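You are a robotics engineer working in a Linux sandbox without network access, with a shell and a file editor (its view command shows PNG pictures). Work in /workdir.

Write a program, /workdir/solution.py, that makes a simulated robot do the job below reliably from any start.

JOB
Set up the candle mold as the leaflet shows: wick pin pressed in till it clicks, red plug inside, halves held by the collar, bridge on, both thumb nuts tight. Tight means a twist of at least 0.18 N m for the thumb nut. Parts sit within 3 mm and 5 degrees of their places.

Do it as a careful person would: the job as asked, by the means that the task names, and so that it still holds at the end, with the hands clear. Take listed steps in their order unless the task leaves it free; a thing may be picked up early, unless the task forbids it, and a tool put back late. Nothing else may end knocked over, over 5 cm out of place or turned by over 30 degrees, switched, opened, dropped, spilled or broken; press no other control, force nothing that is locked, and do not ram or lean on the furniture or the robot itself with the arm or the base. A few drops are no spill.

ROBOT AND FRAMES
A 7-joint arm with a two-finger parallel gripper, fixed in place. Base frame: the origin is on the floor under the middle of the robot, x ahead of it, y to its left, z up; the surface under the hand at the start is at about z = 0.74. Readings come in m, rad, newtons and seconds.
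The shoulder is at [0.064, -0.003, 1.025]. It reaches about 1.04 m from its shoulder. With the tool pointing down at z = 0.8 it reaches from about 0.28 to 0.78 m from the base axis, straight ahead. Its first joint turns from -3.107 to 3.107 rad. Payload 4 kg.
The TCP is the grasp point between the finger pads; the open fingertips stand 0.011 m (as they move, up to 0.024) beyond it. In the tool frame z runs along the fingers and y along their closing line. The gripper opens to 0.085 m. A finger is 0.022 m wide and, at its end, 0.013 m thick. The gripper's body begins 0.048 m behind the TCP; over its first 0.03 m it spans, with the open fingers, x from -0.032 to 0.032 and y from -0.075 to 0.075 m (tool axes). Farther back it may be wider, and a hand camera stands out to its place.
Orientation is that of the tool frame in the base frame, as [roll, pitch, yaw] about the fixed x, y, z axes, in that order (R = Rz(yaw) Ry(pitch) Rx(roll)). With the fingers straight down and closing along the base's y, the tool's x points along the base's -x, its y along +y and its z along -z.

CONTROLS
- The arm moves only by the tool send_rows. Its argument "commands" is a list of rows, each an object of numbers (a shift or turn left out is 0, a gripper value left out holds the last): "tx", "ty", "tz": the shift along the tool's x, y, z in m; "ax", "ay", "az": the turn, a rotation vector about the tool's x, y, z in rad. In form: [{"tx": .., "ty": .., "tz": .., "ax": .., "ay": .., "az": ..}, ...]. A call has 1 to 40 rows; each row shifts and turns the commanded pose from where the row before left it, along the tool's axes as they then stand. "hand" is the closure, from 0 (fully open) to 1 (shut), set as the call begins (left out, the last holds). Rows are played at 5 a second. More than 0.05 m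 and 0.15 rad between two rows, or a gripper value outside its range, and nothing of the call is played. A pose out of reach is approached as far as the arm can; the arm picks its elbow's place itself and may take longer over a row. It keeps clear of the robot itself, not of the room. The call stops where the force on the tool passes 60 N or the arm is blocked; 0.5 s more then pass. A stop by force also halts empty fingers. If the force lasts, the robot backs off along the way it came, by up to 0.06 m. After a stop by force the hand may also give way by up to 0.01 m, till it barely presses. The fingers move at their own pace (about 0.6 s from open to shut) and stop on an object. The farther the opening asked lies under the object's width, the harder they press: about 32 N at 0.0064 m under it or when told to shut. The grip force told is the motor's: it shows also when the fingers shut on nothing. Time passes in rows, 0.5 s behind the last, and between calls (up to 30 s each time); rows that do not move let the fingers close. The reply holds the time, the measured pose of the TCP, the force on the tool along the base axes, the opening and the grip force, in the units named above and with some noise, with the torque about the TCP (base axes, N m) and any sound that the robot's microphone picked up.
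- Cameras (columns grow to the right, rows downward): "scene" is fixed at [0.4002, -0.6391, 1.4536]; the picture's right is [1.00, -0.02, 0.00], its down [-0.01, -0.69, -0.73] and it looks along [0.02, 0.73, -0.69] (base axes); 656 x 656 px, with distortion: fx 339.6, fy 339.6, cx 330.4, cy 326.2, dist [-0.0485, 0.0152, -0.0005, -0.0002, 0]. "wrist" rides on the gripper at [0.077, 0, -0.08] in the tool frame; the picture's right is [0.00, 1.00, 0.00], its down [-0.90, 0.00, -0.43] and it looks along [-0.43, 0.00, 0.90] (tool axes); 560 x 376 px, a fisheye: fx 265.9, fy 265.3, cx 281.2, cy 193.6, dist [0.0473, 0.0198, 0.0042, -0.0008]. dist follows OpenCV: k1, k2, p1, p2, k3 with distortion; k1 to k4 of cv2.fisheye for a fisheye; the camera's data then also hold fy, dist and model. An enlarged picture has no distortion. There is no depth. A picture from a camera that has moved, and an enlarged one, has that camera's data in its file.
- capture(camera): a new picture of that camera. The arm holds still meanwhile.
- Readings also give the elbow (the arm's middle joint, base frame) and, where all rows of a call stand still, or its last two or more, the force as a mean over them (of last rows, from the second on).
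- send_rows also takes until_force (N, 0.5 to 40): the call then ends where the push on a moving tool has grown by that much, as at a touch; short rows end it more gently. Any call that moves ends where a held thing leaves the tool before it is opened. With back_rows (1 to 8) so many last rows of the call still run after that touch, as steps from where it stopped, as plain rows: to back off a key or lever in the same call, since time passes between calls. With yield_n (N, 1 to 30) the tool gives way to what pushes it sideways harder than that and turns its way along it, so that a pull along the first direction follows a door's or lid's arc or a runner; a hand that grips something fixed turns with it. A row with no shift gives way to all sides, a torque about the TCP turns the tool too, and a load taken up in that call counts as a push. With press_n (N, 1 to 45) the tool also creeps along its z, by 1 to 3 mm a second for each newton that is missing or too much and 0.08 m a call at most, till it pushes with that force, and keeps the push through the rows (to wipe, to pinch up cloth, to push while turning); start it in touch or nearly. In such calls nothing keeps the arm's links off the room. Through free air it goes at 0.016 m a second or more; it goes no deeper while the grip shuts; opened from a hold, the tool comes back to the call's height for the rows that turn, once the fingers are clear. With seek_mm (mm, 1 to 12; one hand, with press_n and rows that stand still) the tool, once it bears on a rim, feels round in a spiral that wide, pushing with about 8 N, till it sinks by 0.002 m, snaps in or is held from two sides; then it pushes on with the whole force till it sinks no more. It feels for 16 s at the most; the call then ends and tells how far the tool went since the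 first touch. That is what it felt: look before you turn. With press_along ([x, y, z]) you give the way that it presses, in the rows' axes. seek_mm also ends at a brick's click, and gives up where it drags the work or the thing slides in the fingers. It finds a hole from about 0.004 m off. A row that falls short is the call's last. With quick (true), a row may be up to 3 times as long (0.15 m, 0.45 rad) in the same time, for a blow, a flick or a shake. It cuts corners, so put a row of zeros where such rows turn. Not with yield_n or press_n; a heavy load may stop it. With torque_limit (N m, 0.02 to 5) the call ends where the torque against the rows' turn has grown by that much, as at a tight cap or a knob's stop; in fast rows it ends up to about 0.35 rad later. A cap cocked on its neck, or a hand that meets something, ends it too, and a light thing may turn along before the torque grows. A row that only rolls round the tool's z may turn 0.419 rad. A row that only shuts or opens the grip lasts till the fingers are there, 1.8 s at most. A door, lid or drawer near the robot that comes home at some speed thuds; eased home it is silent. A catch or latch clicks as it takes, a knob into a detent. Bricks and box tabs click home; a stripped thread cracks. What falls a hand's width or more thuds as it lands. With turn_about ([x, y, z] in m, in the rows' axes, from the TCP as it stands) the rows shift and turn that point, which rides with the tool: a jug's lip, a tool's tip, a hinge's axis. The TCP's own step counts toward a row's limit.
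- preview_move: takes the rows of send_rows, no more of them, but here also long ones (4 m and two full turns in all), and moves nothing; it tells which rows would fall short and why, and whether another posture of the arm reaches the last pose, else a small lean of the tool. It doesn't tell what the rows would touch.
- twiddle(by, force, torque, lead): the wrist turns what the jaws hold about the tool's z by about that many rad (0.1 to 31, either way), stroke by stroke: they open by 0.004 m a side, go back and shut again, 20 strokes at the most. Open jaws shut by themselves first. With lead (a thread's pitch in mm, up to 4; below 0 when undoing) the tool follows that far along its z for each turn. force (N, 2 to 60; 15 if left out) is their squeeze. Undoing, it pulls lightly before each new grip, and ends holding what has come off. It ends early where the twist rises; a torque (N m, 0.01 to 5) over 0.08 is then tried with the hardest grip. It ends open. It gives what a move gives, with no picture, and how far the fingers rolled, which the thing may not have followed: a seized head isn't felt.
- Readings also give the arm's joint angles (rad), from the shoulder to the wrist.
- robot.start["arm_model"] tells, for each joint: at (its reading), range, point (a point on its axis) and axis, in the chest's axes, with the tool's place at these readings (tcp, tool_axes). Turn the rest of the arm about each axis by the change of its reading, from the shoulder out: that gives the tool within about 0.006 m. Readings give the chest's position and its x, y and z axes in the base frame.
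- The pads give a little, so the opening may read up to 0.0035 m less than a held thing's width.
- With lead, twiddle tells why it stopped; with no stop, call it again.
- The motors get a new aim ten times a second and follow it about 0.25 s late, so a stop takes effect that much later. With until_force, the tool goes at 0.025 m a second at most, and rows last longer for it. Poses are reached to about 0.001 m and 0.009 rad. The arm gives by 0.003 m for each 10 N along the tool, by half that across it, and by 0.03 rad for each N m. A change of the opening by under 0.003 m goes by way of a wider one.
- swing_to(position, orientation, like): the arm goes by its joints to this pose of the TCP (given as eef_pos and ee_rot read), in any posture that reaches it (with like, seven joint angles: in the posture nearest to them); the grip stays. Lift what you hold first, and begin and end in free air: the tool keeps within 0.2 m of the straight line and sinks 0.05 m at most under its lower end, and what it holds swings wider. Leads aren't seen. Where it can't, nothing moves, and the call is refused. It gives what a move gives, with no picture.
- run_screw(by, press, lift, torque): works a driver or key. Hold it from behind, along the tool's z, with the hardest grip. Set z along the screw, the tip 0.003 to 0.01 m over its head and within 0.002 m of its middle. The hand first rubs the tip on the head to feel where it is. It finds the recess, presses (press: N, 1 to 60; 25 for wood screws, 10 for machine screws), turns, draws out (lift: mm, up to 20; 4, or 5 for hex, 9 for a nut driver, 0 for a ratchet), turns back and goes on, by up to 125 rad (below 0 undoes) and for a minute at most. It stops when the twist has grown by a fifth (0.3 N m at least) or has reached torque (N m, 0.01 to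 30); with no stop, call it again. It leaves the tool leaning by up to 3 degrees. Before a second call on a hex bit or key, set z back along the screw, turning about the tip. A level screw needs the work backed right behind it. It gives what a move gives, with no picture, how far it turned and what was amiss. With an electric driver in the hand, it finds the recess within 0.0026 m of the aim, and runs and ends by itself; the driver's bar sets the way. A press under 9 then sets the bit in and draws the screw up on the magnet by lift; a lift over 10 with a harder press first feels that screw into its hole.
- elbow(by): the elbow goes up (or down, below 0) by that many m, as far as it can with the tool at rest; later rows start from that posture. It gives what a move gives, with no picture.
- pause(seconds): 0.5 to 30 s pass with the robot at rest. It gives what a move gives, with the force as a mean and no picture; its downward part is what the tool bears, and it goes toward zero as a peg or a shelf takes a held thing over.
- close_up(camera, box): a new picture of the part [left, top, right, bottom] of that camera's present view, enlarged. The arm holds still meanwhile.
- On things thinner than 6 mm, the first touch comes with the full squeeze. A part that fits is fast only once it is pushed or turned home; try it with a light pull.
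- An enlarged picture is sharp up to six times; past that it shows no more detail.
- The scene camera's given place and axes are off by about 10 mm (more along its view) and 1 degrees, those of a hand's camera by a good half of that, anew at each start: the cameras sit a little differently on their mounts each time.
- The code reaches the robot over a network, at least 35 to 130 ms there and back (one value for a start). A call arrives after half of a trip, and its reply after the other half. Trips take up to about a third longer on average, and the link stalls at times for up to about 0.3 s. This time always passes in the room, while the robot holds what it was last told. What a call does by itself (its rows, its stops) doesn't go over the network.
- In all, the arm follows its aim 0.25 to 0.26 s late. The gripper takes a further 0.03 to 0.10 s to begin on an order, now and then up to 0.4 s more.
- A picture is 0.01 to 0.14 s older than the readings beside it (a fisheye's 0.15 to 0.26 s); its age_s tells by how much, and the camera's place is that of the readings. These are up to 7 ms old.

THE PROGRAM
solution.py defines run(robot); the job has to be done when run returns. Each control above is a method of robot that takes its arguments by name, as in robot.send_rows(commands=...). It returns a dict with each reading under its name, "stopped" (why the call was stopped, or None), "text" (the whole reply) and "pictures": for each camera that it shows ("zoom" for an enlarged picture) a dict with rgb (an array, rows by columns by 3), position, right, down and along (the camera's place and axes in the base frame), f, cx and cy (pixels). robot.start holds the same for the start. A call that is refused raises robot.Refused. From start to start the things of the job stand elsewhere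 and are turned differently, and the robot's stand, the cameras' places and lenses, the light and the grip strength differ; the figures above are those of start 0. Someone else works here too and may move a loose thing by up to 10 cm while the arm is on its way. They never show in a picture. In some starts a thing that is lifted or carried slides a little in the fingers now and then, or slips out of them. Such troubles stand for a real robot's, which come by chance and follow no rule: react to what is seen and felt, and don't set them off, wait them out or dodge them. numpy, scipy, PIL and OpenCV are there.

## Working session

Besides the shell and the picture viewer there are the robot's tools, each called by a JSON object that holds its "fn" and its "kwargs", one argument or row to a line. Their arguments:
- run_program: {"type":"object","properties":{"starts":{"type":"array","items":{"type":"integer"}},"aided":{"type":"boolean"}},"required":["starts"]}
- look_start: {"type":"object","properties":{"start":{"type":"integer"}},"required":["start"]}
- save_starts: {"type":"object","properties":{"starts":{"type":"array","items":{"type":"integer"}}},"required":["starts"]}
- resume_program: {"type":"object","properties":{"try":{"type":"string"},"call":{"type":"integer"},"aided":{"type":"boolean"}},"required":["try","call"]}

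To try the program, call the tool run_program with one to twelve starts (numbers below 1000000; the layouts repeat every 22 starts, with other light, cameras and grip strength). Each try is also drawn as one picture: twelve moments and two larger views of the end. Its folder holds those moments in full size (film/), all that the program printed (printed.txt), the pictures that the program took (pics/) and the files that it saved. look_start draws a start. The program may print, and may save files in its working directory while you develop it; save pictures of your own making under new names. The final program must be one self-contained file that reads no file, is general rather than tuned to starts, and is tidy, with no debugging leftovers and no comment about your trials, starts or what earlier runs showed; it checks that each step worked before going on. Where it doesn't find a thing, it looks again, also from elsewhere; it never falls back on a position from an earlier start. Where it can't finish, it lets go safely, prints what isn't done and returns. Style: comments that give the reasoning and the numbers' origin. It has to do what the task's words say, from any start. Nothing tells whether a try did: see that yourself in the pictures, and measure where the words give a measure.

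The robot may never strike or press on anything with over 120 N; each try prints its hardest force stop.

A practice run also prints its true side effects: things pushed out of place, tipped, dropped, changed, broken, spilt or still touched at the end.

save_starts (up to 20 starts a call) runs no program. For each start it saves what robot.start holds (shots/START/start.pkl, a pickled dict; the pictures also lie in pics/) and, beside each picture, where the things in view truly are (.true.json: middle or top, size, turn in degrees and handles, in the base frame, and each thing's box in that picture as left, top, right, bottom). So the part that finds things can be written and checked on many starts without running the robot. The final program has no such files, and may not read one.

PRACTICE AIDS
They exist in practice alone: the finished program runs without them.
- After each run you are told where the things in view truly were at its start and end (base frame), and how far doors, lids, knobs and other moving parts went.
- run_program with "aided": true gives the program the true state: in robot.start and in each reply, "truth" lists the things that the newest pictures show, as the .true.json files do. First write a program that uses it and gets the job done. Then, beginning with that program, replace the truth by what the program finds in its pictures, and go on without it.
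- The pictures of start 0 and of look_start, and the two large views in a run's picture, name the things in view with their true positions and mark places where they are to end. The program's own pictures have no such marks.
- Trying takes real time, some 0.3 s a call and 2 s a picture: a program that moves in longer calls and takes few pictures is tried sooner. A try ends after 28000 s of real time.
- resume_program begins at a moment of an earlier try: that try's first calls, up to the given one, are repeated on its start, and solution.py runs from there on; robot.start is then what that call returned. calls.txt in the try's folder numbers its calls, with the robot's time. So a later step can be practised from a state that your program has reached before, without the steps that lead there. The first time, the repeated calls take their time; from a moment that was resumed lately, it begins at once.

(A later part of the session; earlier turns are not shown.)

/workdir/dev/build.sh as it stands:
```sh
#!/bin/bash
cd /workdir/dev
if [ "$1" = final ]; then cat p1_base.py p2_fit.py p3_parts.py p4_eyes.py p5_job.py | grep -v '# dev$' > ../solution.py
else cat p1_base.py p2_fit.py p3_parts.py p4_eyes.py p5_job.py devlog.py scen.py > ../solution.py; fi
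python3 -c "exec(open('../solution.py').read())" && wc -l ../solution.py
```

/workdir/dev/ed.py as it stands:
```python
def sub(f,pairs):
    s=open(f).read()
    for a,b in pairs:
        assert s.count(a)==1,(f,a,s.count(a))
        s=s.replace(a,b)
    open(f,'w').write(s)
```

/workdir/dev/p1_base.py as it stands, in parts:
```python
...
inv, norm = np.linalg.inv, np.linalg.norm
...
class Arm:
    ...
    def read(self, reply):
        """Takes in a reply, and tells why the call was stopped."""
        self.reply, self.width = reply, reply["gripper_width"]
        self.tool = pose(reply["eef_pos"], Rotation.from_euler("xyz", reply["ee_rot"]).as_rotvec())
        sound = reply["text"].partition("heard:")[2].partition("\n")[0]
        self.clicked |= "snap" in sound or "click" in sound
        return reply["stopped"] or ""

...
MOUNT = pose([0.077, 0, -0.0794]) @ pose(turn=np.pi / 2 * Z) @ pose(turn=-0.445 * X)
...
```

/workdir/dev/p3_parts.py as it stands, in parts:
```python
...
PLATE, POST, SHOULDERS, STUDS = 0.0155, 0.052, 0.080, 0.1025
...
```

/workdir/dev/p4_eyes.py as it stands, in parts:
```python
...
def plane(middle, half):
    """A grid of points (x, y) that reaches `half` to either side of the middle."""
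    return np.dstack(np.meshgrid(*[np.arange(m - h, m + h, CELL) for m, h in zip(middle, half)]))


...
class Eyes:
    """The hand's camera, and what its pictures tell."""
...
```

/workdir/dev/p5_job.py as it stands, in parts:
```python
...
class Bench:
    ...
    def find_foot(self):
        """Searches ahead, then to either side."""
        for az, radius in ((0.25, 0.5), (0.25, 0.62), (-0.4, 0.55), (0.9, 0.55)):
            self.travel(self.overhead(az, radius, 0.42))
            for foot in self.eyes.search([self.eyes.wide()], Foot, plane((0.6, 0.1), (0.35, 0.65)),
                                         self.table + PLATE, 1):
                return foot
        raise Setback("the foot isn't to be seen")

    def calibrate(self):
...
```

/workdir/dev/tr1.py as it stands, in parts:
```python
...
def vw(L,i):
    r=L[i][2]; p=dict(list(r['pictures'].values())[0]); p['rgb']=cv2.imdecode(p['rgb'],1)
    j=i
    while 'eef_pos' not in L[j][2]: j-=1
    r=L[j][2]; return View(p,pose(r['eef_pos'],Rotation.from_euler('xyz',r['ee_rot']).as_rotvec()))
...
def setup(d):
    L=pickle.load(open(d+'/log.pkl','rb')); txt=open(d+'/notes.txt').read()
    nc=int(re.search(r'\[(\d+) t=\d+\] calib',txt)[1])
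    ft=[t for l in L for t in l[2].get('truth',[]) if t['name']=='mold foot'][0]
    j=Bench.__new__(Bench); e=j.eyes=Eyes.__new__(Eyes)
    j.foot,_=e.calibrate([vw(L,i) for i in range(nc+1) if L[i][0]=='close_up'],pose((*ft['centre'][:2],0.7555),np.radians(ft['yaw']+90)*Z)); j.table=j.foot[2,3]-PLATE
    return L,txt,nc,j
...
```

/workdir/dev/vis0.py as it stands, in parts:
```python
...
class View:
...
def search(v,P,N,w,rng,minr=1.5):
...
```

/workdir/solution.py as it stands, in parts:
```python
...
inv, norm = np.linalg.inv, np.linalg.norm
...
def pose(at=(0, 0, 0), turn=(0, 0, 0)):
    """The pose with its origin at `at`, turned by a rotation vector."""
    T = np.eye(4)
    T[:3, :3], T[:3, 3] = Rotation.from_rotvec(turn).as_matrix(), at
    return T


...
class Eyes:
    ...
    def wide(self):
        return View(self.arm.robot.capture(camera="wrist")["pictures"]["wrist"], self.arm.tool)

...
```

View /tmp/m.png

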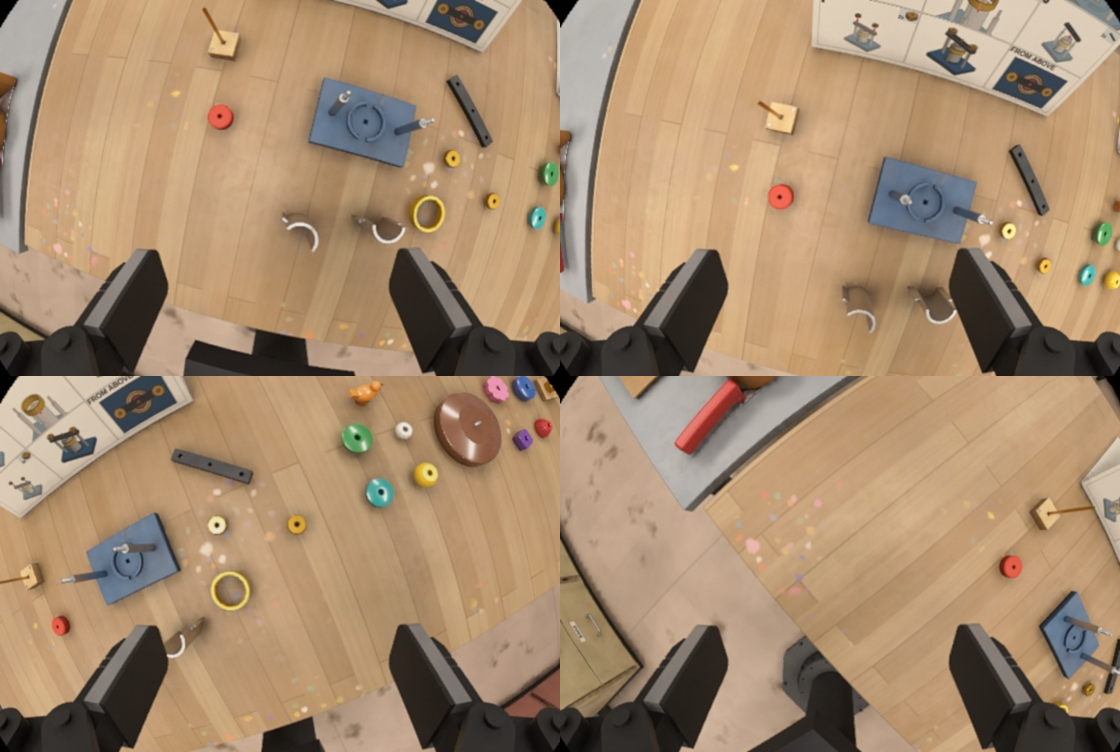

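```bash
cd /workdir/dev; cat > s5.py <<'E'
import json
exec(open('tr1.py').read().split("if __name__")[0])
def load(f):
    p=json.load(open(f+'.json')); p['rgb']=cv2.imread(f+'.png')[...,::-1].copy()
    C=np.eye(4); C[:3,:3]=Rotation.from_matrix(np.c_[p['right'],p['down'],p['along']]).as_matrix(); C[:3,3]=p['position']
    return C,p
d='/workdir/runs/046_start226/pics/'
C,p=load(d+'000_wrist'); print(C, MOUNT)
e=Eyes.__new__(Eyes); e.mount=MOUNT
for i in (6,8,11):
    C,p=load(d+'%03d_wrist'%i); v=View(p,C@inv(MOUNT))
    for dz in (-.03,-.02,-.01,0,.01,.02,.03,.04):
        S=[]; note=lambda *a:S.append(a[2:]); t0=time.time()
        r=e.search([v],Foot,plane((0.6,0.1),(0.35,0.65)),0.74+PLATE+dz,2,0.05)
        print(i,dz,[(round(float(s),2),q.round(3)) for s,q in S],'%.1fs'%(time.time()-t0))
E
python3 s5.py; grep -n "PLATE" p3_parts.py | head -3; grep -n "self.table" p5_job.py | head; sed -n 1,12p ../runs/046_start226/pics/000_wrist.json; sed -n 1,12p ../start0/pics/000_wrist.json
```

```text
[[ 0.001  0.903  0.43   0.403]
 [ 1.     0.    -0.002  0.256]
 [-0.002  0.43  -0.903  1.139]
 [ 0.     0.     0.     1.   ]] [[ 0.    -0.903 -0.43   0.077]
 [ 1.     0.     0.     0.   ]
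 [ 0.    -0.43   0.903 -0.079]
 [ 0.     0.     0.     1.   ]]
6 -0.03 [(0.16, array([0.657, 0.02 ])), (0.15, array([ 0.657, -0.006]))] 1.4s
6 -0.02 [(0.18, array([0.654, 0.02 ])), (0.16, array([ 0.949, -0.163]))] 1.2s
6 -0.01 [(0.23, array([0.648, 0.012])), (0.13, array([0.673, 0.009]))] 1.3s
6 0 [(0.35, array([0.649, 0.015])), (0.13, array([0.675, 0.008]))] 1.2s
6 0.01 [(0.67, array([0.646, 0.018])), (0.14, array([ 0.648, -0.007]))] 1.3s
6 0.02 [(0.75, array([0.643, 0.021])), (0.14, array([0.667, 0.012]))] 1.2s
6 0.03 [(0.65, array([0.642, 0.024])), (0.16, array([0.687, 0.653]))] 1.3s
6 0.04 [(0.36, array([0.639, 0.026])), (0.17, array([0.682, 0.639]))] 1.3s
8 -0.03 [(0.21, array([0.648, 0.014])), (0.18, array([ 0.642, -0.012]))] 1.4s
8 -0.02 [(0.24, array([0.645, 0.015])), (0.16, array([ 0.642, -0.01 ]))] 1.2s
8 -0.01 [(0.27, array([0.643, 0.017])), (0.15, array([0.667, 0.008]))] 1.3s
8 0 [(0.34, array([0.643, 0.014])), (0.15, array([0.889, 0.18 ]))] 1.2s
8 0.01 [(0.58, array([0.645, 0.017])), (0.14, array([0.882, 0.179]))] 1.4s
8 0.02 [(0.65, array([0.645, 0.02 ])), (0.12, array([0.643, 0.05 ]))] 1.2s
8 0.03 [(0.55, array([0.645, 0.024])), (0.12, array([0.496, 0.642]))] 1.4s
8 0.04 [(0.35, array([0.648, 0.027])), (0.13, array([0.499, 0.627]))] 1.2s
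11 -0.03 [(0.16, array([0.649, 0.036])), (0.15, array([0.649, 0.062]))] 1.4s
11 -0.02 [(0.19, array([0.648, 0.033])), (0.14, array([ 0.627, -0.442]))] 1.2s
11 -0.01 [(0.23, array([0.646, 0.029])), (0.16, array([ 0.942, -0.06 ]))] 1.4s
11 0 [(0.3, array([0.645, 0.029])), (0.13, array([ 0.646, -0.409]))] 1.2s
11 0.01 [(0.58, array([0.642, 0.024])), (0.18, array([ 0.894, -0.096]))] 1.3s
11 0.02 [(0.72, array([0.64 , 0.018])), (0.18, array([ 0.886, -0.099]))] 1.2s
11 0.03 [(0.65, array([0.639, 0.012])), (0.19, array([ 0.876, -0.043]))] 1.3s
11 0.04 [(0.41, array([0.637, 0.006])), (0.18, array([ 0.868, -0.048]))] 1.2s
7:PLATE, POST, SHOULDERS, STUDS = 0.0155, 0.052, 0.080, 0.1025
36:        self.table, self.foot = 0.74, None
67:        return pose(max(0, self.table + self.HEADROOM - lowest) * Z) @ tool
129:        camera = (SHOULDER[0] + radius * np.cos(az), radius * np.sin(az), self.table + height)
170:                                         self.table + PLATE, 1):
184:        self.foot, self.table = foot, foot[2, 3] - PLATE
206:        return self.table + PLATE * on_plate
223:                                    & (self.floor(self.clutter) == self.table)]
241:            z = self.table + 0.006 * (kind is Pin)
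243:            found = [at for at in found if kind is Pin or self.floor(at[None, :3, 3]) == self.table]
256:        self.clutter = self.eyes.clutter(views, grid, self.table)
{"position": [0.4026, 0.256, 1.139], "right": [0.0006, 1.0, -0.0017], "down": [0.9029, 0.0003, 0.4298], "along": [0.4298, -0.0018, -0.9029], "f": 265.9, "cx": 281.2, "cy": 193.6, "fy": 265.3, "dist": [0.0473, 0.0198, 0.0042, -0.0008], "model": "fisheye", "age_s": 0.256}{"position": [0.2408, 0.3326, 1.0662], "right": [0.0, 1.0, -0.0012], "down": [0.9031, 0.0006, 0.4295], "along": [0.4295, -0.0011, -0.9031], "f": 265.9, "cx": 281.2, "cy": 193.6, "fy": 265.3, "dist": [0.0473, 0.0198, 0.0042, -0.0008], "model": "fisheye", "age_s": 0.167}
```

```bash
cd /workdir/dev; cat > e.py <<'E'
from ed import sub
sub('p5_job.py',[('''            for foot in self.eyes.search([self.eyes.wide()], Foot, plane((0.6, 0.1), (0.35, 0.65)),
                                         self.table + PLATE, 1):
                return foot
''','''            views, grid = [self.eyes.wide()], plane((0.6, 0.1), (0.35, 0.65))
            # The camera may sit centimetres off along its view, so the plate seems nearer or
            # farther than it is. One search bears 15 mm of that to either side.
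            for nearer in (0, 0.02, -0.02, 0.04, -0.04):
                for foot in self.eyes.search(views, Foot, grid, self.table + PLATE + nearer, 1):
                    return pose(-nearer * Z) @ foot
''')])
E
python3 e.py; ./build.sh final; awk 'length>100' ../solution.py; diff final_042.py ../solution.py
cat > s6.py <<'E'
exec(open('tr1.py').read().split("if __name__")[0])
M0=MOUNT.copy()
for d in sorted(glob.glob('/workdir/runs/044_*'))[:6]:
    MOUNT=M0; L,txt,nc,j=setup(d); true=j.eyes.mount.copy(); F=j.foot.copy()
    views=[vw(L,i) for i in range(nc+1) if L[i][0]=='close_up']
    out=[d[-3:],((inv(M0)@true)[:3,3]*1e3).round(1)]
    for dz in (-.04,-.025,.025,.04):
        MOUNT=true@pose([.006,-.006,dz])@pose(turn=[.01,-.01,.01])
        f,s=j.eyes.calibrate(views,pose([.006,-.006,0])@F)
        out+=['| %.2f %.2f %.2f'%(s,norm((f-F)[:3,3])*1e3,norm((j.eyes.mount-true)[:3,3])*1e3)]
    print(*out,flush=True)
E
(timeout 240 python3 s6.py > /tmp/s6.txt 2>&1 &)
```

```text
1695 ../solution.py
1035,1037c1035,1040
<             for foot in self.eyes.search([self.eyes.wide()], Foot, plane((0.6, 0.1), (0.35, 0.65)),
<                                          self.table + PLATE, 1):
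<                 return foot
---
>             views, grid = [self.eyes.wide()], plane((0.6, 0.1), (0.35, 0.65))
>             # The camera may sit centimetres off along its view, so the plate seems nearer or
>             # farther than it is. One search bears 15 mm of that to either side.
>             for nearer in (0, 0.02, -0.02, 0.04, -0.04):
>                 for foot in self.eyes.search(views, Foot, grid, self.table + PLATE + nearer, 1):
>                     return pose(-nearer * Z) @ foot
```

{"fn": "run_program", "kwargs": {
  "starts": [226]
}}

```text
start 226: the program ran to its end; ended at 1999 s after 1208 calls; force stops 0; side effects: none; picture: runs/047_start226/film.png
truly, at the start (base frame, m): mold plug middle [0.597, 0.23, 0.749], turned 171.0 degrees; mold half middle [0.472, 0.074, 0.78], turned -29.0 degrees; mold half middle [0.494, -0.029, 0.78], turned -172.0 degrees; mold collar middle [0.531, -0.119, 0.749], turned 102.0 degrees; wick bridge middle [0.72, -0.165, 0.746], turned 47.0 degrees; wick pin middle [0.708, 0.256, 0.804], turned 180.0 degrees; thumb nut middle [0.628, -0.14, 0.748], turned 121.0 degrees; thumb nut middle [0.582, -0.248, 0.748], turned 151.0 degrees; mold foot middle [0.64, 0.02, 0.799], turned -90.0 degrees
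truly, at the end (base frame, m): mold plug middle [0.64, 0.019, 0.765], turned 139.0 degrees; mold half middle [0.64, 0.031, 0.796], turned 91.0 degrees; mold half middle [0.64, 0.008, 0.796], turned -89.0 degrees; mold collar middle [0.64, 0.019, 0.813], turned 92.0 degrees; wick bridge middle [0.64, 0.019, 0.842], turned 90.0 degrees; wick pin middle [0.64, 0.019, 0.802], turned 81.0 degrees; thumb nut middle [0.64, -0.033, 0.856], turned 102.0 degrees; thumb nut middle [0.64, 0.071, 0.856], turned 139.0 degrees; mold foot middle [0.64, 0.019, 0.799], turned -90.0 degrees
press the pin in: the wick pin slipped out of the fingers
press the pin in: the wick pin slipped out of the fingers
press the pin in: the wick pin slipped out of the fingers
lay the bridge on: the bridge doesn't go on
lay the bridge on: the bridge doesn't go on
lay the bridge on: the bridge doesn't go on
lay the bridge on: the bridge doesn't go on
The mold is set up.
```

```bash
cat /tmp/s6.txt
```

```text
206 [ 3.7  0.5 -2.6] | 0.89 0.00 0.00 | 0.89 0.00 0.00 | 0.89 0.00 0.00 | 0.89 0.00 0.01
207 [-2.2 -3.1 14.1] | 0.83 0.01 0.01 | 0.83 0.01 0.01 | 0.83 0.01 0.01 | 0.83 0.00 0.01
208 [-6.6  4.  -1.1] | 0.84 0.00 0.00 | 0.83 0.01 0.01 | 0.83 0.00 0.00 | 0.83 0.01 0.01
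209 [ 0.  -7.3  0.5] | 0.82 0.00 0.01 | 0.82 0.00 0.01 | 0.82 0.01 0.02 | 0.82 0.01 0.01
210 [-2.3 -3.2 16.9] | 0.80 0.00 0.01 | 0.80 0.00 0.01 | 0.80 0.01 0.01 | 0.80 0.00 0.00
211 [-5.7  4.3 -1.9] | 0.84 0.01 0.01 | 0.84 0.01 0.01 | 0.83 0.01 0.00 | 0.84 0.01 0.01
```

View /workdir/runs/047_start226/film.png

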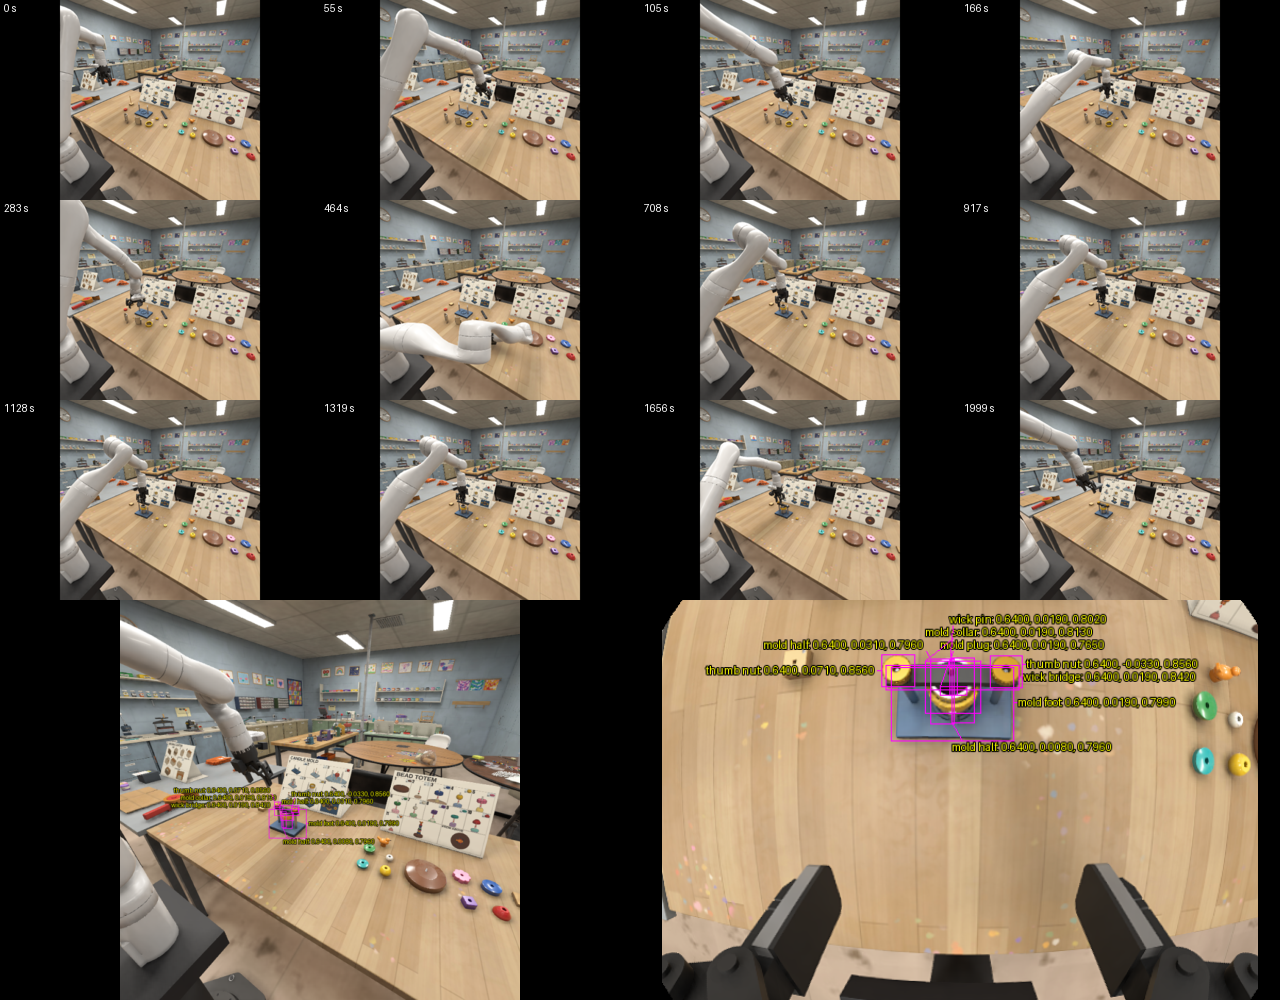

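```bash
cd /workdir; cmp solution.py runs/047_start226/solution.py && echo "same as last run"; grep -c "# dev" solution.py; grep -n "open(\|truth\|note(" solution.py | head
```

```text
same as last run
0
```

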